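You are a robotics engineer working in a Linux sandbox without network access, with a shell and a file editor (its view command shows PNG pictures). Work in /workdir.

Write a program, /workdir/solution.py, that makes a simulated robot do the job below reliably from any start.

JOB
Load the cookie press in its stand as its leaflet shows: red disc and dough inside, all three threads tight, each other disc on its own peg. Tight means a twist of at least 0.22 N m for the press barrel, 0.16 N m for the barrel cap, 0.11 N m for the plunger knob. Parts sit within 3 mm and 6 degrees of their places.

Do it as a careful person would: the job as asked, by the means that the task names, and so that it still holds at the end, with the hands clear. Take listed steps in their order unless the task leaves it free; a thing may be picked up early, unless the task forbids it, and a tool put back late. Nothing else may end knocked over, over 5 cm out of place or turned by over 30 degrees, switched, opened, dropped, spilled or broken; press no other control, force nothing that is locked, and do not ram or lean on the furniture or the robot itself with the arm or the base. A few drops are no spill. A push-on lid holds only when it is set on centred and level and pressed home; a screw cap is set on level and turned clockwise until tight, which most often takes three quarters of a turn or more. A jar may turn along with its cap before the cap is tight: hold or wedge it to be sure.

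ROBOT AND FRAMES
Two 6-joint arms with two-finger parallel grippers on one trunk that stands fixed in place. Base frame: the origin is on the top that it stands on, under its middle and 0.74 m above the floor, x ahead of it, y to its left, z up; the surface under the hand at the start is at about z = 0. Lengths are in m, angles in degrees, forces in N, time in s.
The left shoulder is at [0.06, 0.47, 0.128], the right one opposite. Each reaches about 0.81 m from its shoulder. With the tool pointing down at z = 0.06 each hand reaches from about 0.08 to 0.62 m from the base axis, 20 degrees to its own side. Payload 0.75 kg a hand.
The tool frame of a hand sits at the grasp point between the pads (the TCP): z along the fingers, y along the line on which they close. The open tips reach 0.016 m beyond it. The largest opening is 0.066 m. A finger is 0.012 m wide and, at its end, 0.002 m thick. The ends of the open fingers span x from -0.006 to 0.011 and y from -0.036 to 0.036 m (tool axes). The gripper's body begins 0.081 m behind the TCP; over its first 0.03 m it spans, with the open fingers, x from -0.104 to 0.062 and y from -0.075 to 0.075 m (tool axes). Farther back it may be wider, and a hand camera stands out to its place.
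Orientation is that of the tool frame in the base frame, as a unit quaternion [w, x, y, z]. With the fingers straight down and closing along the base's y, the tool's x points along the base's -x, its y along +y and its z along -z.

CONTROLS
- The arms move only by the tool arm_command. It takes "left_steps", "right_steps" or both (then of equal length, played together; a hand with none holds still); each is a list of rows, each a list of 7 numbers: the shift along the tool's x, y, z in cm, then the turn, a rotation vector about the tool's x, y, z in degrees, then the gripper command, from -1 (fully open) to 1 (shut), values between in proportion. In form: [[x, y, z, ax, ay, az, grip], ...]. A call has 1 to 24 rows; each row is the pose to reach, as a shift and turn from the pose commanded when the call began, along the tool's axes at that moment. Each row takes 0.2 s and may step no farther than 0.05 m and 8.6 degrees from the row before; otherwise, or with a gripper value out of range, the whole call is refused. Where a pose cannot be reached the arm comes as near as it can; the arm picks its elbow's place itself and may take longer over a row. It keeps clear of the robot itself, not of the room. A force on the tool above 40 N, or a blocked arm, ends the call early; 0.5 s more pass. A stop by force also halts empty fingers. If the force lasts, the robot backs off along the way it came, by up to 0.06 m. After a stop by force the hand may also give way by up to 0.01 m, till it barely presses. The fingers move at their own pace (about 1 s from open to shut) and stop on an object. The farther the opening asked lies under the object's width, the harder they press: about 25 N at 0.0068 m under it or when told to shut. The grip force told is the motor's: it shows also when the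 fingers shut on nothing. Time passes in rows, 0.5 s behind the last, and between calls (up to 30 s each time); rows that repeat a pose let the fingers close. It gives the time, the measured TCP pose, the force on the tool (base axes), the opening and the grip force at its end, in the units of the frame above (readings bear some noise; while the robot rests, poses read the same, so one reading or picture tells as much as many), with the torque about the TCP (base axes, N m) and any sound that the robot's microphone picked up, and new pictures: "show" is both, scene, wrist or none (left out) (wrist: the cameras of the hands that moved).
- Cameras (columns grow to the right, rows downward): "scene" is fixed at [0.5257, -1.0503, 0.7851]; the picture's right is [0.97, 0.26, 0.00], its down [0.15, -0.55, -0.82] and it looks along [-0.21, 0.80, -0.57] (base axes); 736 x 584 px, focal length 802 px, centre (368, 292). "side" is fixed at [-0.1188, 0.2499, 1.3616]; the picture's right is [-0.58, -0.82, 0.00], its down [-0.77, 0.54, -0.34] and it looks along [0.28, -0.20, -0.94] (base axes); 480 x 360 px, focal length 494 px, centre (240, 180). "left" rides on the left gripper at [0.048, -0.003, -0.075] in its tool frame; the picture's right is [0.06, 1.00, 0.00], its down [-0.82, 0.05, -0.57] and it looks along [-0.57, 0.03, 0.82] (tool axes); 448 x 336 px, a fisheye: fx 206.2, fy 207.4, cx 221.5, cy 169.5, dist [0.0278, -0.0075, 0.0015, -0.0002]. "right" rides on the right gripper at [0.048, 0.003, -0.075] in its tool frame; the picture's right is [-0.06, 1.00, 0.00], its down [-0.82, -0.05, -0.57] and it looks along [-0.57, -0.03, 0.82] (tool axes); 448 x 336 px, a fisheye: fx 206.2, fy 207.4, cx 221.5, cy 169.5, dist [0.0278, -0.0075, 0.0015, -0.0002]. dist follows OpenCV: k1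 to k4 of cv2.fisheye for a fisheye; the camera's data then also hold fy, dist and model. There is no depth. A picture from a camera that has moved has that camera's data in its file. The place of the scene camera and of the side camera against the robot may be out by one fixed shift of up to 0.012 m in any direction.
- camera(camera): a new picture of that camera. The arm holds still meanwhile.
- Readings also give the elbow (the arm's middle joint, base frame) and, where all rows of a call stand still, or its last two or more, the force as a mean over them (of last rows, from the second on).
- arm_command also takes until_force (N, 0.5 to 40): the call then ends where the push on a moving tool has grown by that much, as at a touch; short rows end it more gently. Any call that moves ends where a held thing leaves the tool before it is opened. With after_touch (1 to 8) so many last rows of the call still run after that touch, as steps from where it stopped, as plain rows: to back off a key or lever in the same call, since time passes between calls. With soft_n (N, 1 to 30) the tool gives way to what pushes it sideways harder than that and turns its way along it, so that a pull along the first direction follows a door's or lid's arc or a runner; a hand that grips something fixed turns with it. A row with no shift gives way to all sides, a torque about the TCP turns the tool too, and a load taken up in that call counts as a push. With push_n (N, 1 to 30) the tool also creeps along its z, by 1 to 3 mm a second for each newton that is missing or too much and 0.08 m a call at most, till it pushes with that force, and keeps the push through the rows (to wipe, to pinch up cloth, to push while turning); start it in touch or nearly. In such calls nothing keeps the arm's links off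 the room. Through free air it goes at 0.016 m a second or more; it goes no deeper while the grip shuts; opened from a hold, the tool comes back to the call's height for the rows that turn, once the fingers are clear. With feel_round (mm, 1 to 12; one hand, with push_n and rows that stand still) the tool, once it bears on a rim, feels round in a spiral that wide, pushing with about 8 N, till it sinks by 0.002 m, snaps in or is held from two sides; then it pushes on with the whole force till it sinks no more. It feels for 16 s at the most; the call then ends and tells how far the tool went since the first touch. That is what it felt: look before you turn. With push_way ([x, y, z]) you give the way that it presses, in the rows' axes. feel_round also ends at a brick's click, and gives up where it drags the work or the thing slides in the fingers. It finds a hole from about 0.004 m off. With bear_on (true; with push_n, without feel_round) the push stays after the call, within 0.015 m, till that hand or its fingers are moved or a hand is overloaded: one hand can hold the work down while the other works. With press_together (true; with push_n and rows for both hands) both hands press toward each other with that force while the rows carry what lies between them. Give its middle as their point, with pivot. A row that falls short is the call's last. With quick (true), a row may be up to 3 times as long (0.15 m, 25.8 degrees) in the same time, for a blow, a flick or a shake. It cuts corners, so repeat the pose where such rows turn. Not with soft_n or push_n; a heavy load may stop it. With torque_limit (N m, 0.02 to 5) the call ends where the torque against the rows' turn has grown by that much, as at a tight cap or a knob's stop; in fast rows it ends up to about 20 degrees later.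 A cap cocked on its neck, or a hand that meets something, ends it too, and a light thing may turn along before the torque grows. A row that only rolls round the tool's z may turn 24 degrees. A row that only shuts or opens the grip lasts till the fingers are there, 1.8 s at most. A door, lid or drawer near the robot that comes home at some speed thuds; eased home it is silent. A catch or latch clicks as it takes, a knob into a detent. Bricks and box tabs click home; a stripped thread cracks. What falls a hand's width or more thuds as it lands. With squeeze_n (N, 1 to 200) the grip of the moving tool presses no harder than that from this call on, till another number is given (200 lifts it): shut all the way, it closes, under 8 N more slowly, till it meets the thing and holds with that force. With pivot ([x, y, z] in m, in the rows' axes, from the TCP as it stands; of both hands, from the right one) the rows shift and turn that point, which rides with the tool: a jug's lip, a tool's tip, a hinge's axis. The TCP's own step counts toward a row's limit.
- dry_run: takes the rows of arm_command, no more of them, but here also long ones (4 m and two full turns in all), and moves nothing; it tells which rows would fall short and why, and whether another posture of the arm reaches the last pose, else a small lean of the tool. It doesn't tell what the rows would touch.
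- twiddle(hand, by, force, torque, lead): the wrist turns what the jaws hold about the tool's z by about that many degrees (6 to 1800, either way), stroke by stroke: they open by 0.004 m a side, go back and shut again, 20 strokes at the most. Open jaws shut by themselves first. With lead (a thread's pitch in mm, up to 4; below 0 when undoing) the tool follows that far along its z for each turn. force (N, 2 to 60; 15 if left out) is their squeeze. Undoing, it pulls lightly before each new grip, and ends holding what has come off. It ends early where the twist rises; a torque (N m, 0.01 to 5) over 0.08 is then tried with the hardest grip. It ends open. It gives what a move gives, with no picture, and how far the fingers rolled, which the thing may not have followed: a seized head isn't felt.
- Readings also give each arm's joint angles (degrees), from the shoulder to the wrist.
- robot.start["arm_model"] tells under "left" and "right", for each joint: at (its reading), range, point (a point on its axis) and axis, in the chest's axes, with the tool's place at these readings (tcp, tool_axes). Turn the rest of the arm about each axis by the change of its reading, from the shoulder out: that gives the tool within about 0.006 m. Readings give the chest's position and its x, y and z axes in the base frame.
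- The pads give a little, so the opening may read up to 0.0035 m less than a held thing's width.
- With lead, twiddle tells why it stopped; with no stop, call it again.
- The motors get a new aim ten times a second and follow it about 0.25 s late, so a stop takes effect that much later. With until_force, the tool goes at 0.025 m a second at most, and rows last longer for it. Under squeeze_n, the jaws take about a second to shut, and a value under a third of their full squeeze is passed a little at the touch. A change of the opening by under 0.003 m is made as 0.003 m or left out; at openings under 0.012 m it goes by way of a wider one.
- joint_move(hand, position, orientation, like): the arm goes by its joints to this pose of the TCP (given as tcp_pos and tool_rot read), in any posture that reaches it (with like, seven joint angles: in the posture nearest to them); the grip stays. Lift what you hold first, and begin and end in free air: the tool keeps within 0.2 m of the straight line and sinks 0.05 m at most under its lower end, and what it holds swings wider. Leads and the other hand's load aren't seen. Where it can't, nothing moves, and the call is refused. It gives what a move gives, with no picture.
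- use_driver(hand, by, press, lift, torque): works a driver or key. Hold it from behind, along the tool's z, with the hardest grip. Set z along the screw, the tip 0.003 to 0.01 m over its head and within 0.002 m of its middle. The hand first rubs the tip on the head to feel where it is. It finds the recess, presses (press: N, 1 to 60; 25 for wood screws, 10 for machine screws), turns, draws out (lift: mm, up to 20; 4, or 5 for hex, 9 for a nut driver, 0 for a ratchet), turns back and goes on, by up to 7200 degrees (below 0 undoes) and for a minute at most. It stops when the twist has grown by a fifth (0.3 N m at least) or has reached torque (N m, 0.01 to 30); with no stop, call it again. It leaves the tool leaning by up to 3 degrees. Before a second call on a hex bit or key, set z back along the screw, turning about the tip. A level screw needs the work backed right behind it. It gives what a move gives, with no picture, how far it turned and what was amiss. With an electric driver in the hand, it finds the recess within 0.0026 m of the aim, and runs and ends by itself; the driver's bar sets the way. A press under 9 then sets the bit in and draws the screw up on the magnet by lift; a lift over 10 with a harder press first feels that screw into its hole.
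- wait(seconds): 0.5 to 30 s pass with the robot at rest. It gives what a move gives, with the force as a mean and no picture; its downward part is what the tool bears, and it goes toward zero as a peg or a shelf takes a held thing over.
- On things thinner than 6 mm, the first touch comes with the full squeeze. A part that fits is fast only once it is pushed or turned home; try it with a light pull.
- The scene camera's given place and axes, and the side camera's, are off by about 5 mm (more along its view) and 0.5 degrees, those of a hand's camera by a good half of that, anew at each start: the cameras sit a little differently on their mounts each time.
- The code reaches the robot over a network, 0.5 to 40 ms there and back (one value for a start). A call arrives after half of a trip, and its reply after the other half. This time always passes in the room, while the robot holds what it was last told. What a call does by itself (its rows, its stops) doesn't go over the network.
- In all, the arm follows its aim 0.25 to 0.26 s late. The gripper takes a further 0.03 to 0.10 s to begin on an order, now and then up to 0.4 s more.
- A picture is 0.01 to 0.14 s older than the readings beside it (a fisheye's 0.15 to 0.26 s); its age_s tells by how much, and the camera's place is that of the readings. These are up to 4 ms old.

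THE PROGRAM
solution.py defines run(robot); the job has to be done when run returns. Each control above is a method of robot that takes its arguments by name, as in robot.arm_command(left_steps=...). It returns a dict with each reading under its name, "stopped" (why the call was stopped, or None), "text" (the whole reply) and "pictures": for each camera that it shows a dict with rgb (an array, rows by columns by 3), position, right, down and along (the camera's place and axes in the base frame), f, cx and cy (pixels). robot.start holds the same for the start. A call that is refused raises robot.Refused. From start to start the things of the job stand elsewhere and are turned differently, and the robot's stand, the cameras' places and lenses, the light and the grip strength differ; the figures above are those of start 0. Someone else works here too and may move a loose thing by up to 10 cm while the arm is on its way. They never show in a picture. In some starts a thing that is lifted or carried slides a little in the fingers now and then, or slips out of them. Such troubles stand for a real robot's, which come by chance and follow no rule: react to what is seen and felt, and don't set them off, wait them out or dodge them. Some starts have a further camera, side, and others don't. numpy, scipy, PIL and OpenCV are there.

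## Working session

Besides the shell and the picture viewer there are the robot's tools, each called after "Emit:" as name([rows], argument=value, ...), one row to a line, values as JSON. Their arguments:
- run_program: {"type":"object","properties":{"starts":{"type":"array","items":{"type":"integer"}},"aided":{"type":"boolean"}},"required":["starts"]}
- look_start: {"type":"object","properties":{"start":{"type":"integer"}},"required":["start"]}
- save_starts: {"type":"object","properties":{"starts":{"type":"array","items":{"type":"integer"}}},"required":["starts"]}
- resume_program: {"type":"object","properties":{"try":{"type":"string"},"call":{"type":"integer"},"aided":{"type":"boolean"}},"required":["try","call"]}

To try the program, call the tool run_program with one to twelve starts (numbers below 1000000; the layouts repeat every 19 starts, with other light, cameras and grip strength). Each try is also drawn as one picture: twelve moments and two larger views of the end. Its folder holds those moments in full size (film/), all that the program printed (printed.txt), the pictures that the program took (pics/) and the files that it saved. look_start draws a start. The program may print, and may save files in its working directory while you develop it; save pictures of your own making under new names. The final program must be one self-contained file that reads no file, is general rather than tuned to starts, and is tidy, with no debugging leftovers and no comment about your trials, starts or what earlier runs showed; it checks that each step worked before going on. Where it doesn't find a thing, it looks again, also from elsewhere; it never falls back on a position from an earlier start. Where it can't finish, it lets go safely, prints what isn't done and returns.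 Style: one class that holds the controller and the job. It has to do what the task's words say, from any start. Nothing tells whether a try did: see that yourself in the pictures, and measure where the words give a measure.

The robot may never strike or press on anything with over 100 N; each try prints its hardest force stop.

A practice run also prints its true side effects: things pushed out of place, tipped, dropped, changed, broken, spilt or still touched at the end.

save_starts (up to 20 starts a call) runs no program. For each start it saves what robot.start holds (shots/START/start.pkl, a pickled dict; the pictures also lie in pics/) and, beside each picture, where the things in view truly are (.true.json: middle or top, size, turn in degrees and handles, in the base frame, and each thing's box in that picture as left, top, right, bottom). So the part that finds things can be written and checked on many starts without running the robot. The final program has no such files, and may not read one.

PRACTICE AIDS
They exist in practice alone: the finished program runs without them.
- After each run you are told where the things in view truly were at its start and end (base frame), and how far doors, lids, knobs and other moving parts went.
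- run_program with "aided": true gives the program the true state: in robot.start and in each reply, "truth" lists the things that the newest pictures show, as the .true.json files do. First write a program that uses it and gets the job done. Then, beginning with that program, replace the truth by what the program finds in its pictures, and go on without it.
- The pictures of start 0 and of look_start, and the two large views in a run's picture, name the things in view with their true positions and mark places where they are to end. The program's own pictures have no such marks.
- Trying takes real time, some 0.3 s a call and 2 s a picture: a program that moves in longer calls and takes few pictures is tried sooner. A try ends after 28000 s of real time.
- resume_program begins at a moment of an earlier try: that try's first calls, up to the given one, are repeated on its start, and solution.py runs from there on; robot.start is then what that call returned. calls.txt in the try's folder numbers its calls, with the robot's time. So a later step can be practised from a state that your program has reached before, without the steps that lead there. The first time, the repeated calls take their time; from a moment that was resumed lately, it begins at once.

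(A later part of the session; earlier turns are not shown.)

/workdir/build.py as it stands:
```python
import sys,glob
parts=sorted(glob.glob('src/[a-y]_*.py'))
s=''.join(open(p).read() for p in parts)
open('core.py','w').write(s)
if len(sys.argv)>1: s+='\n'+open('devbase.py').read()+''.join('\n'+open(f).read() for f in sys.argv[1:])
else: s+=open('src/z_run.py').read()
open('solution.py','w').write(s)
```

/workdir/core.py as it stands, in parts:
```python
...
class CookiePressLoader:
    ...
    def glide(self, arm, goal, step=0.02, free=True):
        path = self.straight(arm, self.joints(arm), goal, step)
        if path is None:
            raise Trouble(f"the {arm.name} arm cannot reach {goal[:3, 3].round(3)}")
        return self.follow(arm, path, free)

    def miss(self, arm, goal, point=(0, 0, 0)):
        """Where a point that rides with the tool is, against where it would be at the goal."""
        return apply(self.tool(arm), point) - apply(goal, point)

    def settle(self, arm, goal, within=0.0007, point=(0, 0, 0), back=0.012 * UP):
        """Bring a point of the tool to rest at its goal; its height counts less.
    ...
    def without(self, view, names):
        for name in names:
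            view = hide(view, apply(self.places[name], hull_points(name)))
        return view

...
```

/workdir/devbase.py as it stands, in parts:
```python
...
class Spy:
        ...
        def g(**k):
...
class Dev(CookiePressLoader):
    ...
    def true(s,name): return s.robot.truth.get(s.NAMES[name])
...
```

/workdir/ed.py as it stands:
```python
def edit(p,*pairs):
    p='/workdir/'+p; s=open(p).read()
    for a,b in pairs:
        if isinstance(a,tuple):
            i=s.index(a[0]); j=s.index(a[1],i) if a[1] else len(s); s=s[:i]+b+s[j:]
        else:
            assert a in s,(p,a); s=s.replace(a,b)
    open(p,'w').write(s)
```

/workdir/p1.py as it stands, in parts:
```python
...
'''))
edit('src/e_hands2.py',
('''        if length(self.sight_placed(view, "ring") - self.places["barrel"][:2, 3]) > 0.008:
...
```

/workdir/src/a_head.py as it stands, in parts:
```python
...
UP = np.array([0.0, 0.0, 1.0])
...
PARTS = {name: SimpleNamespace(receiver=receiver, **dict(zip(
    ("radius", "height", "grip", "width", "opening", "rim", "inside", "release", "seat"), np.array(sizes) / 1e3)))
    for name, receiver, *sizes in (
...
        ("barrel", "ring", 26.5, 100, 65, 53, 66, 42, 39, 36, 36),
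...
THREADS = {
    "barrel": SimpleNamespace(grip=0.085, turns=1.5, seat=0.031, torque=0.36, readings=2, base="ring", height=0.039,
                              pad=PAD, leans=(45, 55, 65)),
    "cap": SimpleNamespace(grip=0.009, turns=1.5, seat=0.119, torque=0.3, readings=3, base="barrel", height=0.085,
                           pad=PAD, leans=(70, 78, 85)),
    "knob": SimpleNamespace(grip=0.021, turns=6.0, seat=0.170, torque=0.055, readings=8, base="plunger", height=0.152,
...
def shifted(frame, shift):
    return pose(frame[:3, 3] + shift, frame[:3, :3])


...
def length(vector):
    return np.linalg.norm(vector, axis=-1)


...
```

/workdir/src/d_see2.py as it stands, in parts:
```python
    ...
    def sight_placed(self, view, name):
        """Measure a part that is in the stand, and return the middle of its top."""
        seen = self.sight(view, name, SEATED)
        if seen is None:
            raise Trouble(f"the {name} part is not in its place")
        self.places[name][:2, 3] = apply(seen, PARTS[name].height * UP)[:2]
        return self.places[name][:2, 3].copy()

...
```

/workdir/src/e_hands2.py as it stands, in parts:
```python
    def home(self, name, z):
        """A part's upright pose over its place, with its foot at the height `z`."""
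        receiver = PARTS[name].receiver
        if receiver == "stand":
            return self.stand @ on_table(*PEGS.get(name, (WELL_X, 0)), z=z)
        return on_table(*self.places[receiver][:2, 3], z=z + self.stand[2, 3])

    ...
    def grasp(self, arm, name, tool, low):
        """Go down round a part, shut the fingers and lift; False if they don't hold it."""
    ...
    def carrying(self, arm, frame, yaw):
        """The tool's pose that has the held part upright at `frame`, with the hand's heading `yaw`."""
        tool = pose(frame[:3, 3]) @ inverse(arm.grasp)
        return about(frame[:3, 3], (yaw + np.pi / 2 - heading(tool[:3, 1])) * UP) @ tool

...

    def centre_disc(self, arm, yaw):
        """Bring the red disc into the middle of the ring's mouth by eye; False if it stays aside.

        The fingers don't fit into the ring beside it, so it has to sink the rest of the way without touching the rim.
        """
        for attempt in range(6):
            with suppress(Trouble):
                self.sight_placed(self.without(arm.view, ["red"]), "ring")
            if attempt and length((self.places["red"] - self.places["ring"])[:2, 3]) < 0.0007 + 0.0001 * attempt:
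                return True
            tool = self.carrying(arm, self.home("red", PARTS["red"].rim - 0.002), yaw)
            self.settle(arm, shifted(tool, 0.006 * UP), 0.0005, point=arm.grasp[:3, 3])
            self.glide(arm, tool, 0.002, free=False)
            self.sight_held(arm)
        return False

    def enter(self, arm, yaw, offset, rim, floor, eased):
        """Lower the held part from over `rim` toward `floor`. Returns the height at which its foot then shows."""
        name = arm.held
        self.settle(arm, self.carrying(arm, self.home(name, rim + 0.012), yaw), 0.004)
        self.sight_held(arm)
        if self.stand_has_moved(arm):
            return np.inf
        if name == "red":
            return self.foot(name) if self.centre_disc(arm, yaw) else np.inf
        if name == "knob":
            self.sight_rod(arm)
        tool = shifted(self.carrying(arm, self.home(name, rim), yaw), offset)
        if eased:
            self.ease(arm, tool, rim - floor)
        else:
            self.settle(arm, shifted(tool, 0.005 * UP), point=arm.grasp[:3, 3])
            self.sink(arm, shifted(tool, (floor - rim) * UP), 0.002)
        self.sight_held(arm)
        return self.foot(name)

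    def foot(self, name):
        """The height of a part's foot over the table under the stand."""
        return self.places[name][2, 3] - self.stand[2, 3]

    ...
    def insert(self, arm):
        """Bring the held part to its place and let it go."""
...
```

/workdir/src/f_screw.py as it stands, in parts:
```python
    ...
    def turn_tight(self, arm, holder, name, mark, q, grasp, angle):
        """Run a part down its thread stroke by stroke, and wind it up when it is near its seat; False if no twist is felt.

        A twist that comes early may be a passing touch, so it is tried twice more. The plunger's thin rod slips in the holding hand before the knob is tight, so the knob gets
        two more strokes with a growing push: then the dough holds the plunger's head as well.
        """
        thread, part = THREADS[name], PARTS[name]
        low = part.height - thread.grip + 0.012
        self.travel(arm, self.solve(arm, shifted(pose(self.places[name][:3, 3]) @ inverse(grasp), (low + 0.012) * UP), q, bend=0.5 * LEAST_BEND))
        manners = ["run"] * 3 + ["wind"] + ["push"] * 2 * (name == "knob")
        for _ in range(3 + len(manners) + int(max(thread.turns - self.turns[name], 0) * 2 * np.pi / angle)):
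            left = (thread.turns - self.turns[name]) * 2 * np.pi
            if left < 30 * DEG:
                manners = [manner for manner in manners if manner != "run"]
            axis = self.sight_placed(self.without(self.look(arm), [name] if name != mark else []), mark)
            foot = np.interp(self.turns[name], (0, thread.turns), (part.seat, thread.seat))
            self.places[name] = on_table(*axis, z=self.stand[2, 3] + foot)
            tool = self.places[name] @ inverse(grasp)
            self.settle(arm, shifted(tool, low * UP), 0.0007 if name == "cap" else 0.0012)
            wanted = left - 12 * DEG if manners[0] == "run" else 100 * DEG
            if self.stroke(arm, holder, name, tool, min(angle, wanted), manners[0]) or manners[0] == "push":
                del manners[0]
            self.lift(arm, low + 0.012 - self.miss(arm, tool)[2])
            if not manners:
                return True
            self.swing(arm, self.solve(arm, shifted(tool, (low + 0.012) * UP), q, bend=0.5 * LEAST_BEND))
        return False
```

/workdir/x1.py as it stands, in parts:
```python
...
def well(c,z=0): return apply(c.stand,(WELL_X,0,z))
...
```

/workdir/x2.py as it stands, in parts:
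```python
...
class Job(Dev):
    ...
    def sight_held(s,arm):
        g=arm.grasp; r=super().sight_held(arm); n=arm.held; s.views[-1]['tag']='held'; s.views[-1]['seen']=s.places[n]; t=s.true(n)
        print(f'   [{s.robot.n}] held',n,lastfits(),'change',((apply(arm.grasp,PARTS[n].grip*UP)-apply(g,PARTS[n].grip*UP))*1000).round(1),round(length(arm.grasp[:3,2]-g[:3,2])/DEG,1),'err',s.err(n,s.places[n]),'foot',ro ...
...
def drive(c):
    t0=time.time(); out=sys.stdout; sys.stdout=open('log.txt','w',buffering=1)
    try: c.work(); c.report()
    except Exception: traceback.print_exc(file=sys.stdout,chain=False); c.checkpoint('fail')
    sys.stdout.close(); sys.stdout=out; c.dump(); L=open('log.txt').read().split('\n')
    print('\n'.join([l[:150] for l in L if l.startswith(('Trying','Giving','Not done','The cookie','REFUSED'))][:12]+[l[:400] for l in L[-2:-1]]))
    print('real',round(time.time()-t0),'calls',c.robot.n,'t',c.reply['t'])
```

```bash
cd /workdir && cat > /tmp/e3.py <<'EOF'
import sys; sys.path.insert(0,'/workdir')
from ed import edit
edit('src/e_hands2.py',
 (('    def centre_disc(self','    def enter(self'),'''    def sight_ring(self, arm):
        """Measure the ring past the held red disc in the last picture. Returns how far the disc is beside its axis."""
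        with suppress(Trouble):
            self.sight_placed(self.without(arm.view, ["red"]), "ring")
        return length((self.places["red"] - self.places["ring"])[:2, 3])

    def centre_disc(self, arm, yaw):
        """Bring the red disc into the middle of the ring's mouth by eye; False if it stays aside.

        The fingers don't fit into the ring beside it, so it has to sink the rest of the way without touching the rim.
        """
        self.sight_ring(arm)
        for attempt in range(6):
            tool = self.carrying(arm, self.home("red", PARTS["red"].rim - 0.002), yaw)
            self.settle(arm, shifted(tool, 0.006 * UP), 0.0005, point=arm.grasp[:3, 3])
            self.glide(arm, tool, 0.002, free=False)
            self.sight_held(arm)
            if self.sight_ring(arm) < 0.0008 + 0.0001 * attempt:
                return True
        return False

'''))
edit('src/f_screw.py',
 (('        A twist that comes early','        """\n        thread, part = THREADS[name], PARTS[name]\n        low'),
 '''        A twist that comes early may be a passing touch, so it is tried twice more. The plunger's thin
        rod slips in the holding hand before the knob is tight, so the knob gets two more strokes with
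        a growing push: then the dough holds the plunger's head as well.
'''))
EOF
python3 /tmp/e3.py && cat > e16.py <<'EOF'
class Job(Job):
    def tellfoot(s,name,x):
        s.robot.camera(camera='scene'); t,g=s.true(name),s.true('ring')
        if t and g: print('   FOOT',name,x,'true',t['foot_top_z'],'tilt',t['tilt'],'rel',((np.array(t['centre'])-g['centre'])*1e3).round(1),'ring',g['foot_top_z'][0],g['tilt'])
    def enter(s,arm,*a):
        r=super().enter(arm,*a); s.tellfoot(arm.held,round(r*1e3,1)); return r
    def sight_ring(s,arm):
        r=super().sight_ring(arm); print('   OFFSET',((s.places['red']-s.places['ring'])[:2,3]*1e3).round(1),'foot',round(s.foot('red')*1e3,1),'grasp',(arm.grasp[:3,3]*1e3).round(1),'F',s.reply[arm.name+'_wrist_force']); return r
    def reach_in(s,h,tool,back):
        super().reach_in(h,tool,back); print('   HOLDER miss',(s.miss(h,tool)*1e3).round(1))
def run(robot):
    drive(Job(robot))
EOF
sed -i "s/l.startswith(('Trying','Giving','Not done','The cookie','REFUSED'))/l.startswith(('Trying','Giving','Not done','The cookie','Trace'))/" x2.py
cat > e17.py <<'EOF'
class Job(Job):
    def steps_left(s): return [x for x in super().steps_left() if x in(('put','ring'),('put','red'))]
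EOF
python3 build.py x2.py e16.py e17.py && python3 -c "import solution"
```

```text
(no output)
```

Emit:
run_program(starts=[62,63,24,27,38,40,42,44], aided=true)

```text
start 62: the program ran to its end; ended at 281 s after 245 calls; force stops 0; side effects: none; picture: runs/075_start62/film.png
truly, at the start (base frame, m): press stand middle [0.297, -0.053, 0.028], turned -95.0 degrees; nose ring middle [0.449, 0.263, 0.01], turned -160.0 degrees; blue disc middle [0.212, -0.289, 0.016], turned -89.0 degrees; red disc middle [0.286, -0.288, 0.016], turned -89.0 degrees; green disc middle [0.36, -0.286, 0.016], turned -89.0 degrees; yellow disc middle [0.434, -0.284, 0.016], turned -89.0 degrees; chilled dough log middle [0.232, 0.307, 0.034], turned -70.0 degrees; press plunger middle [0.367, 0.38, 0.045], turned -3.0 degrees; press barrel middle [0.127, 0.042, 0.026], turned -98.0 degrees; barrel cap middle [0.438, -0.09, 0.009], turned -146.0 degrees; plunger knob middle [0.428, 0.092, 0.016], turned 14.0 degrees; ribbed drainer middle [0.323, -0.287, 0.007], turned -89.0 degrees; white saucer middle [0.232, 0.307, 0.007], turned -70.0 degrees; press leaflet middle [0.612, 0.062, 0.133], turned -89.0 degrees; sugar bee middle [0.305, -0.53, 0.038], turned 0.0 degrees; cake pillar middle [0.357, -0.53, 0.05], turned -90.0 degrees
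truly, at the end (base frame, m): press stand middle [0.297, -0.054, 0.028], turned -95.0 degrees; nose ring middle [0.303, 0.014, 0.032], turned 172.0 degrees; blue disc middle [0.212, -0.289, 0.016], turned -89.0 degrees; red disc middle [0.302, 0.014, 0.028], turned -60.0 degrees; green disc middle [0.36, -0.286, 0.016], turned -89.0 degrees; yellow disc middle [0.434, -0.284, 0.016], turned -89.0 degrees; chilled dough log middle [0.232, 0.307, 0.034], turned -70.0 degrees; press plunger middle [0.367, 0.38, 0.045], turned -3.0 degrees; press barrel middle [0.127, 0.042, 0.026], turned -98.0 degrees; barrel cap middle [0.438, -0.09, 0.009], turned -146.0 degrees; plunger knob middle [0.428, 0.092, 0.016], turned 14.0 degrees; sugar bee middle [0.253, -0.53, 0.038], turned 0.0 degrees; sugar bee middle [0.305, -0.53, 0.038], turned 0.0 degrees; cake pillar middle [0.357, -0.53, 0.05], turned -90.0 degrees; sugar bee middle [0.253, -0.585, 0.038], turned 0.0 degrees; sugar bee middle [0.305, -0.585, 0.038], turned 0.0 degrees
Trying again: the left arm was stopped: stopped in row 4 (left hand): the held thing left the tool; the commanded pose is now the measured one.
Trying again: the ring part slipped from the fingers.
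The cookie press is loaded.
  TRUTH ring [-0.3  0.1] z22 t0 y172 | red [-0.2 -0.9] z25 t0 y-60
real 349 calls 245 t 280.5

start 63: the program ran to its end; ended at 246 s after 221 calls; force stops 0; side effects: none; picture: runs/075_start63/film.png
truly, at the start (base frame, m): press stand middle [0.321, -0.058, 0.028], turned 16.0 degrees; nose ring middle [0.04, 0.137, 0.01], turned 18.0 degrees; blue disc middle [0.088, -0.23, 0.016], turned -97.0 degrees; red disc middle [0.161, -0.239, 0.016], turned -97.0 degrees; green disc middle [0.235, -0.248, 0.016], turned -97.0 degrees; yellow disc middle [0.308, -0.256, 0.016], turned -97.0 degrees; chilled dough log middle [0.241, 0.235, 0.034], turned -85.0 degrees; press plunger middle [0.418, 0.241, 0.045], turned -28.0 degrees; press barrel middle [0.222, 0.378, 0.026], turned -125.0 degrees; barrel cap middle [0.381, 0.114, 0.009], turned -34.0 degrees; plunger knob middle [0.113, -0.035, 0.016], turned -75.0 degrees; ribbed drainer middle [0.198, -0.243, 0.007], turned -97.0 degrees; white saucer middle [0.241, 0.235, 0.007], turned -85.0 degrees; press leaflet middle [0.576, -0.017, 0.133], turned -90.0 degrees
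truly, at the end (base frame, m): press stand middle [0.322, -0.06, 0.028], turned 17.0 degrees; nose ring middle [0.256, -0.08, 0.032], turned 21.0 degrees; blue disc middle [0.088, -0.23, 0.016], turned -97.0 degrees; red disc middle [0.257, -0.08, 0.028], turned -49.0 degrees; green disc middle [0.235, -0.248, 0.016], turned -97.0 degrees; yellow disc middle [0.308, -0.256, 0.016], turned -97.0 degrees; chilled dough log middle [0.241, 0.235, 0.034], turned -85.0 degrees; press plunger middle [0.418, 0.241, 0.045], turned -28.0 degrees; press barrel middle [0.222, 0.378, 0.026], turned -125.0 degrees; barrel cap middle [0.381, 0.114, 0.009], turned -34.0 degrees; plunger knob middle [0.113, -0.035, 0.016], turned -75.0 degrees; cake pillar middle [0.307, -0.58, 0.05], turned -90.0 degrees; sugar bee middle [0.255, -0.58, 0.038], turned 0.0 degrees; sugar bee middle [0.203, -0.58, 0.038], turned 0.0 degrees; cake pillar middle [0.307, -0.635, 0.05], turned -90.0 degrees; sugar bee middle [0.255, -0.635, 0.038], turned 0.0 degrees
The cookie press is loaded.
  TRUTH ring [-1.   0.2] z22 t0 y21 | red [-0.  -0.1] z25 t0 y-49
real 296 calls 221 t 245.8

start 24: the program ran to its end; ended at 276 s after 244 calls; force stops 0; side effects: none; picture: runs/075_start24/film.png
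truly, at the start (base frame, m): press stand middle [0.297, -0.053, 0.028], turned -95.0 degrees; nose ring middle [0.449, 0.263, 0.01], turned -160.0 degrees; blue disc middle [0.212, -0.289, 0.016], turned -89.0 degrees; red disc middle [0.286, -0.287, 0.016], turned -89.0 degrees; green disc middle [0.36, -0.286, 0.016], turned -89.0 degrees; yellow disc middle [0.434, -0.284, 0.016], turned -89.0 degrees; chilled dough log middle [0.232, 0.307, 0.034], turned -70.0 degrees; press plunger middle [0.367, 0.381, 0.045], turned -3.0 degrees; press barrel middle [0.127, 0.042, 0.026], turned -98.0 degrees; barrel cap middle [0.438, -0.09, 0.009], turned -146.0 degrees; plunger knob middle [0.428, 0.092, 0.016], turned 14.0 degrees; ribbed drainer middle [0.323, -0.287, 0.007], turned -89.0 degrees; press leaflet middle [0.612, 0.063, 0.133], turned -89.0 degrees; white saucer middle [0.232, 0.307, 0.007], turned -70.0 degrees; cake pillar middle [0.357, -0.53, 0.05], turned -90.0 degrees; sugar bee middle [0.305, -0.53, 0.038], turned 0.0 degrees
truly, at the end (base frame, m): press stand middle [0.298, -0.054, 0.028], turned -95.0 degrees; nose ring middle [0.304, 0.013, 0.032], turned 168.0 degrees; blue disc middle [0.212, -0.289, 0.016], turned -89.0 degrees; red disc middle [0.304, 0.012, 0.028], turned -61.0 degrees; green disc middle [0.36, -0.286, 0.016], turned -89.0 degrees; yellow disc middle [0.434, -0.284, 0.016], turned -89.0 degrees; chilled dough log middle [0.232, 0.307, 0.034], turned -70.0 degrees; press plunger middle [0.367, 0.381, 0.045], turned -3.0 degrees; press barrel middle [0.127, 0.042, 0.026], turned -98.0 degrees; barrel cap middle [0.438, -0.09, 0.009], turned -146.0 degrees; plunger knob middle [0.428, 0.092, 0.016], turned 14.0 degrees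; sugar bee middle [0.305, -0.53, 0.038], turned 0.0 degrees; sugar bee middle [0.253, -0.53, 0.038], turned 0.0 degrees; cake pillar middle [0.357, -0.53, 0.05], turned -90.0 degrees; sugar bee middle [0.305, -0.585, 0.038], turned 0.0 degrees; sugar bee middle [0.253, -0.585, 0.038], turned 0.0 degrees
Trying again: the ring part slipped from the fingers.
The cookie press is loaded.
  TRUTH ring [0.7 0.1] z22 t0 y168 | red [1.7 0.2] z25 t0 y-61
real 339 calls 244 t 276.0

start 27: the program ran to its end; ended at 243 s after 217 calls; force stops 0; side effects: none; picture: runs/075_start27/film.png
truly, at the start (base frame, m): press stand middle [0.392, -0.106, 0.028], turned 175.0 degrees; nose ring middle [0.457, 0.223, 0.01], turned -145.0 degrees; blue disc middle [0.205, -0.253, 0.016], turned -87.0 degrees; red disc middle [0.279, -0.249, 0.016], turned -87.0 degrees; green disc middle [0.353, -0.245, 0.016], turned -87.0 degrees; yellow disc middle [0.427, -0.241, 0.016], turned -87.0 degrees; chilled dough log middle [0.282, 0.306, 0.034], turned -88.0 degrees; press plunger middle [0.341, 0.054, 0.045], turned -178.0 degrees; press barrel middle [0.207, 0.002, 0.026], turned 57.0 degrees; barrel cap middle [0.355, 0.133, 0.009], turned -100.0 degrees; plunger knob middle [0.132, 0.119, 0.016], turned -107.0 degrees; ribbed drainer middle [0.316, -0.247, 0.007], turned -87.0 degrees; white saucer middle [0.282, 0.306, 0.007], turned -88.0 degrees; press leaflet middle [0.634, 0.02, 0.133], turned -90.0 degrees; sugar bee middle [0.305, -0.53, 0.038], turned 0.0 degrees; cake pillar middle [0.357, -0.53, 0.05], turned -90.0 degrees
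truly, at the end (base frame, m): press stand middle [0.394, -0.109, 0.028], turned 174.0 degrees; nose ring middle [0.462, -0.117, 0.032], turned 58.0 degrees; blue disc middle [0.205, -0.253, 0.016], turned -87.0 degrees; red disc middle [0.462, -0.117, 0.028], turned -74.0 degrees; green disc middle [0.353, -0.245, 0.016], turned -87.0 degrees; yellow disc middle [0.427, -0.241, 0.016], turned -87.0 degrees; chilled dough log middle [0.282, 0.306, 0.034], turned -88.0 degrees; press plunger middle [0.341, 0.054, 0.045], turned -178.0 degrees; press barrel middle [0.207, 0.002, 0.026], turned 57.0 degrees; barrel cap middle [0.355, 0.133, 0.009], turned -100.0 degrees; plunger knob middle [0.132, 0.119, 0.016], turned -107.0 degrees; sugar bee middle [0.305, -0.53, 0.038], turned 0.0 degrees; sugar bee middle [0.253, -0.53, 0.038], turned 0.0 degrees; cake pillar middle [0.357, -0.53, 0.05], turned -90.0 degrees; sugar bee middle [0.305, -0.585, 0.038], turned 0.0 degrees; sugar bee middle [0.253, -0.585, 0.038], turned 0.0 degrees
The cookie press is loaded.
  TRUTH ring [-0.5  0.8] z22 t0 y58 | red [-0.5  0.8] z25 t0 y-74
real 312 calls 217 t 243.1

start 38: the program ran to its end; ended at 287 s after 248 calls; force stops 0; side effects: none; picture: runs/075_start38/film.png
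truly, at the start (base frame, m): press stand middle [0.207, -0.053, 0.028], turned 155.0 degrees; nose ring middle [0.43, 0.34, 0.01], turned -38.0 degrees; blue disc middle [0.233, -0.242, 0.016], turned -112.0 degrees; red disc middle [0.302, -0.269, 0.016], turned -112.0 degrees; green disc middle [0.371, -0.297, 0.016], turned -112.0 degrees; yellow disc middle [0.44, -0.324, 0.016], turned -112.0 degrees; chilled dough log middle [0.257, 0.248, 0.034], turned -75.0 degrees; press plunger middle [0.138, 0.115, 0.045], turned 68.0 degrees; press barrel middle [0.482, 0.205, 0.026], turned -3.0 degrees; barrel cap middle [0.26, 0.122, 0.009], turned 175.0 degrees; plunger knob middle [0.39, 0.127, 0.016], turned -73.0 degrees; white saucer middle [0.257, 0.248, 0.007], turned -75.0 degrees; ribbed drainer middle [0.337, -0.283, 0.007], turned -112.0 degrees; press leaflet middle [0.634, -0.03, 0.133], turned -90.0 degrees
truly, at the end (base frame, m): press stand middle [0.208, -0.054, 0.028], turned 155.0 degrees; nose ring middle [0.268, -0.083, 0.032], turned -92.0 degrees; blue disc middle [0.234, -0.242, 0.016], turned -112.0 degrees; red disc middle [0.269, -0.083, 0.028], turned -46.0 degrees; green disc middle [0.371, -0.297, 0.016], turned -112.0 degrees; yellow disc middle [0.44, -0.324, 0.016], turned -112.0 degrees; chilled dough log middle [0.257, 0.248, 0.034], turned -75.0 degrees; press plunger middle [0.138, 0.115, 0.045], turned 68.0 degrees; press barrel middle [0.482, 0.205, 0.026], turned -3.0 degrees; barrel cap middle [0.26, 0.122, 0.009], turned 175.0 degrees; plunger knob middle [0.39, 0.127, 0.016], turned -73.0 degrees; sugar bee middle [0.305, -0.58, 0.038], turned 0.0 degrees; sugar bee middle [0.253, -0.58, 0.038], turned 0.0 degrees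; cake pillar middle [0.357, -0.58, 0.05], turned -90.0 degrees; ribbed drainer middle [0.337, -0.283, 0.007], turned -112.0 degrees; white saucer middle [0.257, 0.248, 0.007], turned -75.0 degrees
The cookie press is loaded.
  TRUTH ring [1.4 0.9] z22 t0 y-92 | red [0.5 0.5] z25 t0 y-46
real 351 calls 248 t 286.6

start 40: the program ran to its end; ended at 278 s after 244 calls; force stops 0; side effects: none; picture: runs/075_start40/film.png
truly, at the start (base frame, m): press stand middle [0.312, 0.003, 0.028], turned -91.0 degrees; nose ring middle [0.168, -0.015, 0.01], turned -60.0 degrees; blue disc middle [0.245, -0.319, 0.016], turned -77.0 degrees; red disc middle [0.317, -0.303, 0.016], turned -77.0 degrees; green disc middle [0.389, -0.286, 0.016], turned -77.0 degrees; yellow disc middle [0.462, -0.269, 0.016], turned -77.0 degrees; chilled dough log middle [0.275, 0.29, 0.034], turned -90.0 degrees; press plunger middle [0.22, 0.41, 0.045], turned 17.0 degrees; press barrel middle [0.283, 0.188, 0.026], turned 44.0 degrees; barrel cap middle [0.168, 0.119, 0.009], turned 169.0 degrees; plunger knob middle [0.391, 0.309, 0.016], turned 86.0 degrees; white saucer middle [0.275, 0.29, 0.007], turned -90.0 degrees; ribbed drainer middle [0.353, -0.294, 0.007], turned -77.0 degrees; press leaflet middle [0.634, 0.02, 0.133], turned -90.0 degrees
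truly, at the end (base frame, m): press stand middle [0.314, 0.0, 0.028], turned -91.0 degrees; nose ring middle [0.316, 0.067, 0.032], turned -47.0 degrees; blue disc middle [0.245, -0.319, 0.016], turned -77.0 degrees; red disc middle [0.316, 0.067, 0.028], turned -46.0 degrees; green disc middle [0.389, -0.286, 0.016], turned -77.0 degrees; yellow disc middle [0.462, -0.269, 0.016], turned -77.0 degrees; chilled dough log middle [0.275, 0.29, 0.034], turned -90.0 degrees; press plunger middle [0.22, 0.41, 0.045], turned 17.0 degrees; press barrel middle [0.283, 0.188, 0.026], turned 44.0 degrees; barrel cap middle [0.168, 0.119, 0.009], turned 169.0 degrees; plunger knob middle [0.391, 0.309, 0.016], turned 86.0 degrees; sugar bee middle [0.253, -0.53, 0.038], turned 0.0 degrees; sugar bee middle [0.305, -0.53, 0.038], turned 0.0 degrees; cake pillar middle [0.357, -0.53, 0.05], turned -90.0 degrees; sugar bee middle [0.253, -0.585, 0.038], turned 0.0 degrees; sugar bee middle [0.305, -0.585, 0.038], turned 0.0 degrees
The cookie press is loaded.
  TRUTH ring [1.  0.8] z22 t0 y-47 | red [1.  0.8] z25 t0 y-46
real 339 calls 244 t 277.7

start 42: the program ran to its end; ended at 344 s after 295 calls; force stops 0; side effects: none; picture: runs/075_start42/film.png
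truly, at the start (base frame, m): press stand middle [0.31, 0.03, 0.028], turned -90.0 degrees; nose ring middle [0.139, 0.027, 0.01], turned -38.0 degrees; blue disc middle [0.225, -0.264, 0.016], turned -82.0 degrees; red disc middle [0.299, -0.254, 0.016], turned -82.0 degrees; green disc middle [0.372, -0.244, 0.016], turned -82.0 degrees; yellow disc middle [0.445, -0.235, 0.016], turned -82.0 degrees; chilled dough log middle [0.298, 0.379, 0.034], turned -55.0 degrees; press plunger middle [0.428, -0.031, 0.045], turned 177.0 degrees; press barrel middle [0.465, 0.359, 0.026], turned 113.0 degrees; barrel cap middle [0.292, 0.252, 0.009], turned 76.0 degrees; plunger knob middle [0.108, 0.221, 0.016], turned -19.0 degrees; white saucer middle [0.298, 0.379, 0.007], turned -55.0 degrees; ribbed drainer middle [0.335, -0.249, 0.007], turned -82.0 degrees; press leaflet middle [0.604, 0.065, 0.133], turned -87.0 degrees; cake pillar middle [0.357, -0.48, 0.05], turned -90.0 degrees; sugar bee middle [0.305, -0.48, 0.038], turned 0.0 degrees
truly, at the end (base frame, m): press stand middle [0.308, 0.036, 0.028], turned -89.0 degrees; nose ring middle [0.307, 0.105, 0.032], turned -22.0 degrees; blue disc middle [0.225, -0.264, 0.016], turned -82.0 degrees; red disc middle [0.307, 0.104, 0.028], turned -52.0 degrees; green disc middle [0.372, -0.244, 0.016], turned -82.0 degrees; yellow disc middle [0.445, -0.235, 0.016], turned -82.0 degrees; chilled dough log middle [0.298, 0.379, 0.034], turned -55.0 degrees; press plunger middle [0.428, -0.031, 0.045], turned 177.0 degrees; press barrel middle [0.465, 0.359, 0.026], turned 113.0 degrees; barrel cap middle [0.292, 0.252, 0.009], turned 76.0 degrees; plunger knob middle [0.108, 0.221, 0.016], turned -19.0 degrees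; sugar bee middle [0.253, -0.48, 0.038], turned 0.0 degrees; sugar bee middle [0.305, -0.48, 0.038], turned 0.0 degrees; cake pillar middle [0.357, -0.48, 0.05], turned -90.0 degrees; sugar bee middle [0.253, -0.535, 0.038], turned 0.0 degrees; sugar bee middle [0.305, -0.535, 0.038], turned 0.0 degrees
The cookie press is loaded.
  TRUTH ring [-1.   0.2] z22 t0 y-22 | red [-0.   0.2] z25 t0 y-52
real 437 calls 295 t 343.8

start 44: the program ran to its end; ended at 257 s after 225 calls; force stops 0; side effects: none; picture: runs/075_start44/film.png
truly, at the start (base frame, m): press stand middle [0.321, -0.058, 0.028], turned 16.0 degrees; nose ring middle [0.04, 0.137, 0.01], turned 18.0 degrees; blue disc middle [0.088, -0.23, 0.016], turned -97.0 degrees; red disc middle [0.161, -0.239, 0.016], turned -97.0 degrees; green disc middle [0.235, -0.248, 0.016], turned -97.0 degrees; yellow disc middle [0.308, -0.256, 0.016], turned -97.0 degrees; chilled dough log middle [0.241, 0.235, 0.034], turned -85.0 degrees; press plunger middle [0.418, 0.241, 0.045], turned -28.0 degrees; press barrel middle [0.222, 0.378, 0.026], turned -125.0 degrees; barrel cap middle [0.381, 0.114, 0.009], turned -34.0 degrees; plunger knob middle [0.113, -0.035, 0.016], turned -75.0 degrees; white saucer middle [0.241, 0.235, 0.007], turned -85.0 degrees; ribbed drainer middle [0.198, -0.243, 0.007], turned -97.0 degrees; press leaflet middle [0.576, -0.017, 0.133], turned -90.0 degrees
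truly, at the end (base frame, m): press stand middle [0.324, -0.053, 0.028], turned 15.0 degrees; nose ring middle [0.258, -0.07, 0.032], turned -11.0 degrees; blue disc middle [0.088, -0.23, 0.016], turned -97.0 degrees; red disc middle [0.259, -0.071, 0.028], turned -52.0 degrees; green disc middle [0.235, -0.248, 0.016], turned -97.0 degrees; yellow disc middle [0.308, -0.256, 0.016], turned -97.0 degrees; chilled dough log middle [0.241, 0.235, 0.034], turned -85.0 degrees; press plunger middle [0.418, 0.241, 0.045], turned -28.0 degrees; press barrel middle [0.222, 0.378, 0.026], turned -125.0 degrees; barrel cap middle [0.381, 0.114, 0.009], turned -34.0 degrees; plunger knob middle [0.113, -0.035, 0.016], turned -75.0 degrees; cake pillar middle [0.307, -0.58, 0.05], turned -90.0 degrees; sugar bee middle [0.255, -0.58, 0.038], turned 0.0 degrees; sugar bee middle [0.203, -0.58, 0.038], turned 0.0 degrees; cake pillar middle [0.307, -0.635, 0.05], turned -90.0 degrees; sugar bee middle [0.255, -0.635, 0.038], turned 0.0 degrees
The cookie press is loaded.
  TRUTH ring [-0.2  0.7] z22 t0 y-11 | red [ 0.6 -0.6] z25 t0 y-52
real 314 calls 225 t 257.1
```

```bash
cd /workdir && ls && wc -l src/*.py && cat build.py && cat src/a_head.py
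```

```text
build.py
core.py
devbase.py
dv.py
e1.py
e10.py
e11.py
e12.py
e13.py
e14.py
e15.py
e16.py
e17.py
e2.py
e3.py
e4.py
e5.py
e6.py
e7.py
e7b.py
e8.py
e9.py
ed.py
ef.py
lib0.py
lib1.py
lib2.py
mont.py
o1.txt
o2.txt
p1.py
p15.py
pics
runs
shots
solution.py
src
src_bak_071
src_bak_073
start0
t1.py
t10.py
t11.py
t12.py
t13.py
t14.py
t15.py
t16.py
t17.py
t18.py
t19.py
t2.py
t20.py
t21.py
t22.py
t23.py
t24.py
t25.py
t26.py
t27.py
t28.py
t29.py
t3.py
t30.py
t31.py
t32.py
t33.py
t34.py
t35.py
t36.py
t37.py
t38.py
t39.py
t4.py
t40.py
t41.py
t42.py
t43.py
t44.py
t45.py
t46.py
t47.py
t48.py
t49.py
t5.py
t50.py
t51.py
t52.py
t53.py
t54.py
t55.py
t56.py
t57.py
t58.py
t59.py
t6.py
t60.py
t61.py
t62.py
t63.py
t64.py
t65.py
t66.py
t67.py
t68.py
t69.py
t7.py
t70.py
t71.py
t72.py
t73.py
t74.py
t75.py
t76.py
t8.py
t9.py
v
x1.py
x2.py
  213 src/a_head.py
  282 src/b_vision.py
   51 src/b_vision2.py
  356 src/c_motion.py
  144 src/d_see.py
  181 src/d_see2.py
   24 src/e_hands.py
  307 src/e_hands2.py
  194 src/f_screw.py
   77 src/g_job.py
    4 src/z_run.py
 1833 total
import sys,glob
parts=sorted(glob.glob('src/[a-y]_*.py'))
s=''.join(open(p).read() for p in parts)
open('core.py','w').write(s)
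if len(sys.argv)>1: s+='\n'+open('devbase.py').read()+''.join('\n'+open(f).read() for f in sys.argv[1:])
else: s+=open('src/z_run.py').read()
open('solution.py','w').write(s)
"""Load the cookie press as its leaflet shows.

The leaflet's order is: nose ring into the stand, red disc into the ring, barrel, dough,
plunger, cap, knob, and last the blue, green and yellow discs onto their pegs.

The arms' readings are some degrees off, so each arm first calibrates itself on the stand,
whose shape is known. Parts are then found and measured with the hand cameras. Lengths are
in metres and angles in radians; poses are 4 x 4 matrices in the base frame.
"""
from contextlib import suppress
from itertools import product
from types import SimpleNamespace

import cv2
import numpy as np
from scipy.optimize import least_squares
from scipy.spatial.transform import Rotation

DEG = np.pi / 180
UP = np.array([0.0, 0.0, 1.0])

# The arm: its six joints among the seven that are read, and its gripper.
JOINTS = [0, 1, 3, 4, 5, 6]
OPENING = 0.066
PAD = np.array([0.004, 0, 0.010])
TURNING_PAD = np.array([0.001, 0, 0.010])
CAMERA = np.array([0.048, 0, -0.075])
LEAST_BEND = 9 * DEG
# How far each joint rests from its aim after a falling and after a rising move: with no load,
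# and for each metre of the lever on which the arm's weight acts.
BARE_LAG = np.array([[0.2, 0.2, 0.55, 0.2, 0.3, 0.25], [-0.2, -0.28, -0.03, -0.25, -0.18, -0.25]]) * DEG
LOAD_LAG = np.array([[0, 4.3, 1.7, 3.5, 3.8, 0], [0, 1.5, 0, 3.5, 0.4, 0]]) * DEG
# Spheres (x, y, z, radius) in the tool frame; a finger's y counts from its pad.
FINGER_SPHERES = np.array([[4, 2, 10, 4], [2, 7, -8, 9], [0, 13, -28, 16], [8, 17, -50, 20], [-14, 17, -55, 18]]) / 1e3
BODY_SPHERES = np.array([[-6, y, -98, 28] for y in (-50, -25, 0, 25, 50)] + [
    [49, 0, -78, 15], [-85, 0, -112, 31], [-48, 0, -125, 25], [0, 0, -145, 40], [0, 0, -195, 40]]) / 1e3
FINGER_OUTLINE = np.array([[9, 0, 15], [-1, 0, 15], [-27, 7, -52], [-32, 8, -75], [-32, 90, -80], [20, 90, -80],
                           [25, 32, -57], [27, 26, -44], [19.5, 25, -37.5]]) / 1e3
MAST_SPHERES = np.array([[0, 0, 20, 55], [0, 0, 70, 45]] + [[-0.3 * z, 0, 90 + z, 28] for z in range(20, 420, 30)]) / 1e3

# The stand, with x from its well to its end peg.
STAND_HALF = np.array([0.115, 0.065])
STAND_TOP = 0.0273
WELL_X, WELL_RADIUS = -0.068, 0.032
BOSS_RADIUS, BOSS_TOP, PEG_TOP = 0.014, 0.0378, 0.055
PEGS = {"blue": (0.012, 0.032), "green": (0.012, -0.032), "yellow": (0.076, 0.0)}

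# The parts, in the leaflet's order. A part's frame sits in the middle of its foot, with z along
# its axis. The pads take it at `grip`, where it is `width` wide, and part to `opening` to let go.
# Over the table, its foot meets what receives it at `rim`, has entered below `inside`, is let go
# at `release` and rests at `seat`.
PARTS = {name: SimpleNamespace(receiver=receiver, **dict(zip(
    ("radius", "height", "grip", "width", "opening", "rim", "inside", "release", "seat"), np.array(sizes) / 1e3)))
    for name, receiver, *sizes in (
        ("ring", "stand", 31, 20, 14, 62, 66, 28, 25.5, 22, 22),
        ("red", "ring", 26, 6, 9, 52, 58, 42, 44, 44, 25),
        ("barrel", "ring", 26.5, 100, 65, 53, 66, 42, 39, 36, 36),
        ("dough", "barrel", 21.5, 60, 52, 41, 56, 131, 125, 91, 31),
        ("plunger", "barrel", 23, 90, 68, 12, 40, 131, 125, 91, 91),
        ("cap", "barrel", 31, 17, 9, 62, 66, 131, 128, 124, 124),
        ("knob", "plunger", 20, 31, 21, 40, 56, 181, 181.5, 177, 177),
        ("blue", "stand", 26, 6, 5, 52, 58, 55, 49, 38, 38),
        ("green", "stand", 26, 6, 5, 52, 58, 55, 49, 38, 38),
        ("yellow", "stand", 26, 6, 5, 52, 58, 55, 49, 38, 38))}
# The turned parts' outlines, as radius and height in mm from foot to top.
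PROFILES = {
    "dough": [(18, 0), (21.2, 2.5), (21.3, 57.5), (18, 60)],
    "plunger": [(23, 0), (23, 7), (5.8, 7.5), (5.8, 75.5), (3.6, 77.5), (3.6, 88.5), (2.6, 89.6)],
    "cap": [(30.4, 0), (30.4, 16), (29.6, 17)],
    "knob": [(10.4, 0), (10.5, 9), (18.4, 14), (19.9, 24), (15.8, 29.8)],
    **{name: [(25.2, 0), (25.9, 1), (25.9, 5), (25.2, 6)] for name in ("red", *PEGS)}}
# How a part enters a close fit: its lean, and how far its low edge first keeps off the wall and then dips past the rim.
EASING = {"ring": (12 * DEG, 0.003, 0.0045), "barrel": (12 * DEG, 0.005, 0.009),
          "plunger": (8 * DEG, 0.003, 0.006), "cap": (8 * DEG, 0.003, 0.006)}
SAUCER_FLOOR, DRAINER_TOP = 0.004, 0.013
DOUGH_SQUEEZE = 4
# The cap's foot is at this height when its hole meets the tip of the plunger's rod.
ROD_ENTRY = 0.167

# While one hand turns a part by `grip` till a mean of its wrist's `readings` is `torque`, which allows for
# the joints' friction, the other keeps `base` from turning along, at `height`. Tight, the part rests at `seat`.
THREADS = {
    "barrel": SimpleNamespace(grip=0.085, turns=1.5, seat=0.031, torque=0.36, readings=2, base="ring", height=0.039,
                              pad=PAD, leans=(45, 55, 65)),
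    "cap": SimpleNamespace(grip=0.009, turns=1.5, seat=0.119, torque=0.3, readings=3, base="barrel", height=0.085,
                           pad=PAD, leans=(70, 78, 85)),
    "knob": SimpleNamespace(grip=0.021, turns=6.0, seat=0.170, torque=0.055, readings=8, base="plunger", height=0.152,
                            pad=PAD - 0.004 * UP, leans=(85, -85))}
RUNNING_TORQUE = 0.33
KNOB_PUSH = 20

# How far a first guess may be off, as three shifts and three turns: for the stand, for a part that lies loose, seen from afar
# or from near, one that sits in the stand, one just put there that is upright or cocked, and one between the pads (tool axes).
STANDING = (0.01, 0.01, 0.0004, 0.003, 0.003, 0.05)
AFAR = (0.005, 0.005, 1e-4, 1e-4, 1e-4, 0.1)
NEAR = (0.005, 0.005, 0.001, 1e-4, 1e-4, 0.1)
SEATED = (0.003, 0.003, 0.0007, 0.01, 0.01, 1e-4)
UPRIGHT = (0.001, 0.001, 0.004, 0.005, 0.005, 1e-4)
COCKED = (0.001, 0.001, 0.004, 0.06, 0.06, 1e-4)
GRIPPED = (0.002, 0.0005, 0.002, 0.01, 0.08, 0.01)

# The leaflet leans away from the robot; its frame sits in the middle of its foot.
LEAFLET_HALF_WIDTH, LEAFLET_DEPTH, LEAFLET_HEIGHT = 0.21, 0.193, 0.265

# The parts of the table on which things are looked for: least and greatest x and y.
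TABLE = np.array([[-0.04, -0.46], [0.66, 0.52]])
LEAFLET_AREA = np.array([[0.33, -0.22], [0.65, 0.22]])
# The table stands in a corner: how far ahead and to the left the arms may go.
ROOM = (0.73, 0.59)

ATTEMPTS = 8


class Trouble(Exception):
    """A step did not go as planned."""


# ---------------------------------------------------------------- geometry

def pose(position=(0, 0, 0), rotation=None):
    result = np.eye(4)
    result[:3, 3] = position
    if rotation is not None:
        result[:3, :3] = rotation
    return result


def turn(vector):
    """Rotation matrix of a rotation vector."""
    return cv2.Rodrigues(np.asarray(vector, float))[0]


def turn_y(angle):
    c, s = np.cos(angle), np.sin(angle)
    return np.array([[c, 0, s], [0, 1, 0], [-s, 0, c]])


def turn_z(angle):
    c, s = np.cos(angle), np.sin(angle)
    return np.array([[c, -s, 0], [s, c, 0], [0, 0, 1]])


def nudge(x):
    """Pose of a shift x[:3] and a rotation vector x[3:]."""
    return pose(x[:3], turn(x[3:]))


def as_nudge(frame):
    return np.r_[frame[:3, 3], Rotation.from_matrix(frame[:3, :3]).as_rotvec()]


def inverse(frame):
    return pose(-frame[:3, :3].T @ frame[:3, 3], frame[:3, :3].T)


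def apply(frame, points):
    return np.asarray(points) @ frame[:3, :3].T + frame[:3, 3]


def shifted(frame, shift):
    return pose(frame[:3, 3] + shift, frame[:3, :3])


def heading(vector):
    return np.arctan2(vector[1], vector[0])


def length(vector):
    return np.linalg.norm(vector, axis=-1)


def wrapped(angle):
    return (angle + np.pi) % (2 * np.pi) - np.pi


def pointing(yaw, pitch=0.0):
    """Tool axes with the fingers down, leaning by `pitch` toward the heading `yaw`."""
    return turn_z(yaw) @ turn_y(np.pi - pitch)


def grasp_frame(height, lean, pad=PAD):
    """A part's frame in the tool frame, when the pads hold it at `height` and lean from its axis."""
    axes = pointing(0, lean)
    return inverse(pose(height * UP - axes @ pad, axes))


def on_table(x, y, yaw=0.0, z=0.0):
    return pose((x, y, z), turn_z(yaw))


def about(point, vector):
    """The motion that turns everything about a point by a rotation vector."""
    return pose(point, turn(vector)) @ pose(-point)


def middle(name, frame):
    return apply(frame, PARTS[name].height / 2 * UP)


def tilt(frame):
    return np.arccos(np.clip(frame[2, 2], -1, 1))


END_FOR_END = pose(PARTS["barrel"].height * UP, turn_y(np.pi))


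def resting_poses(name):
    """The ways in which a loose part may rest over the origin, each with the headings that differ."""
    part = PARTS[name]
    if name == "barrel":
        return [(pose((-part.height / 2, 0, part.radius), turn_y(np.pi / 2)), np.arange(0, 180, 7.5) * DEG)]
    heights = (SAUCER_FLOOR, 0) if name == "dough" else (DRAINER_TOP, 0) if name == "red" or name in PEGS else (0,)
    return [(pose(z * UP), (0,)) for z in heights]
```

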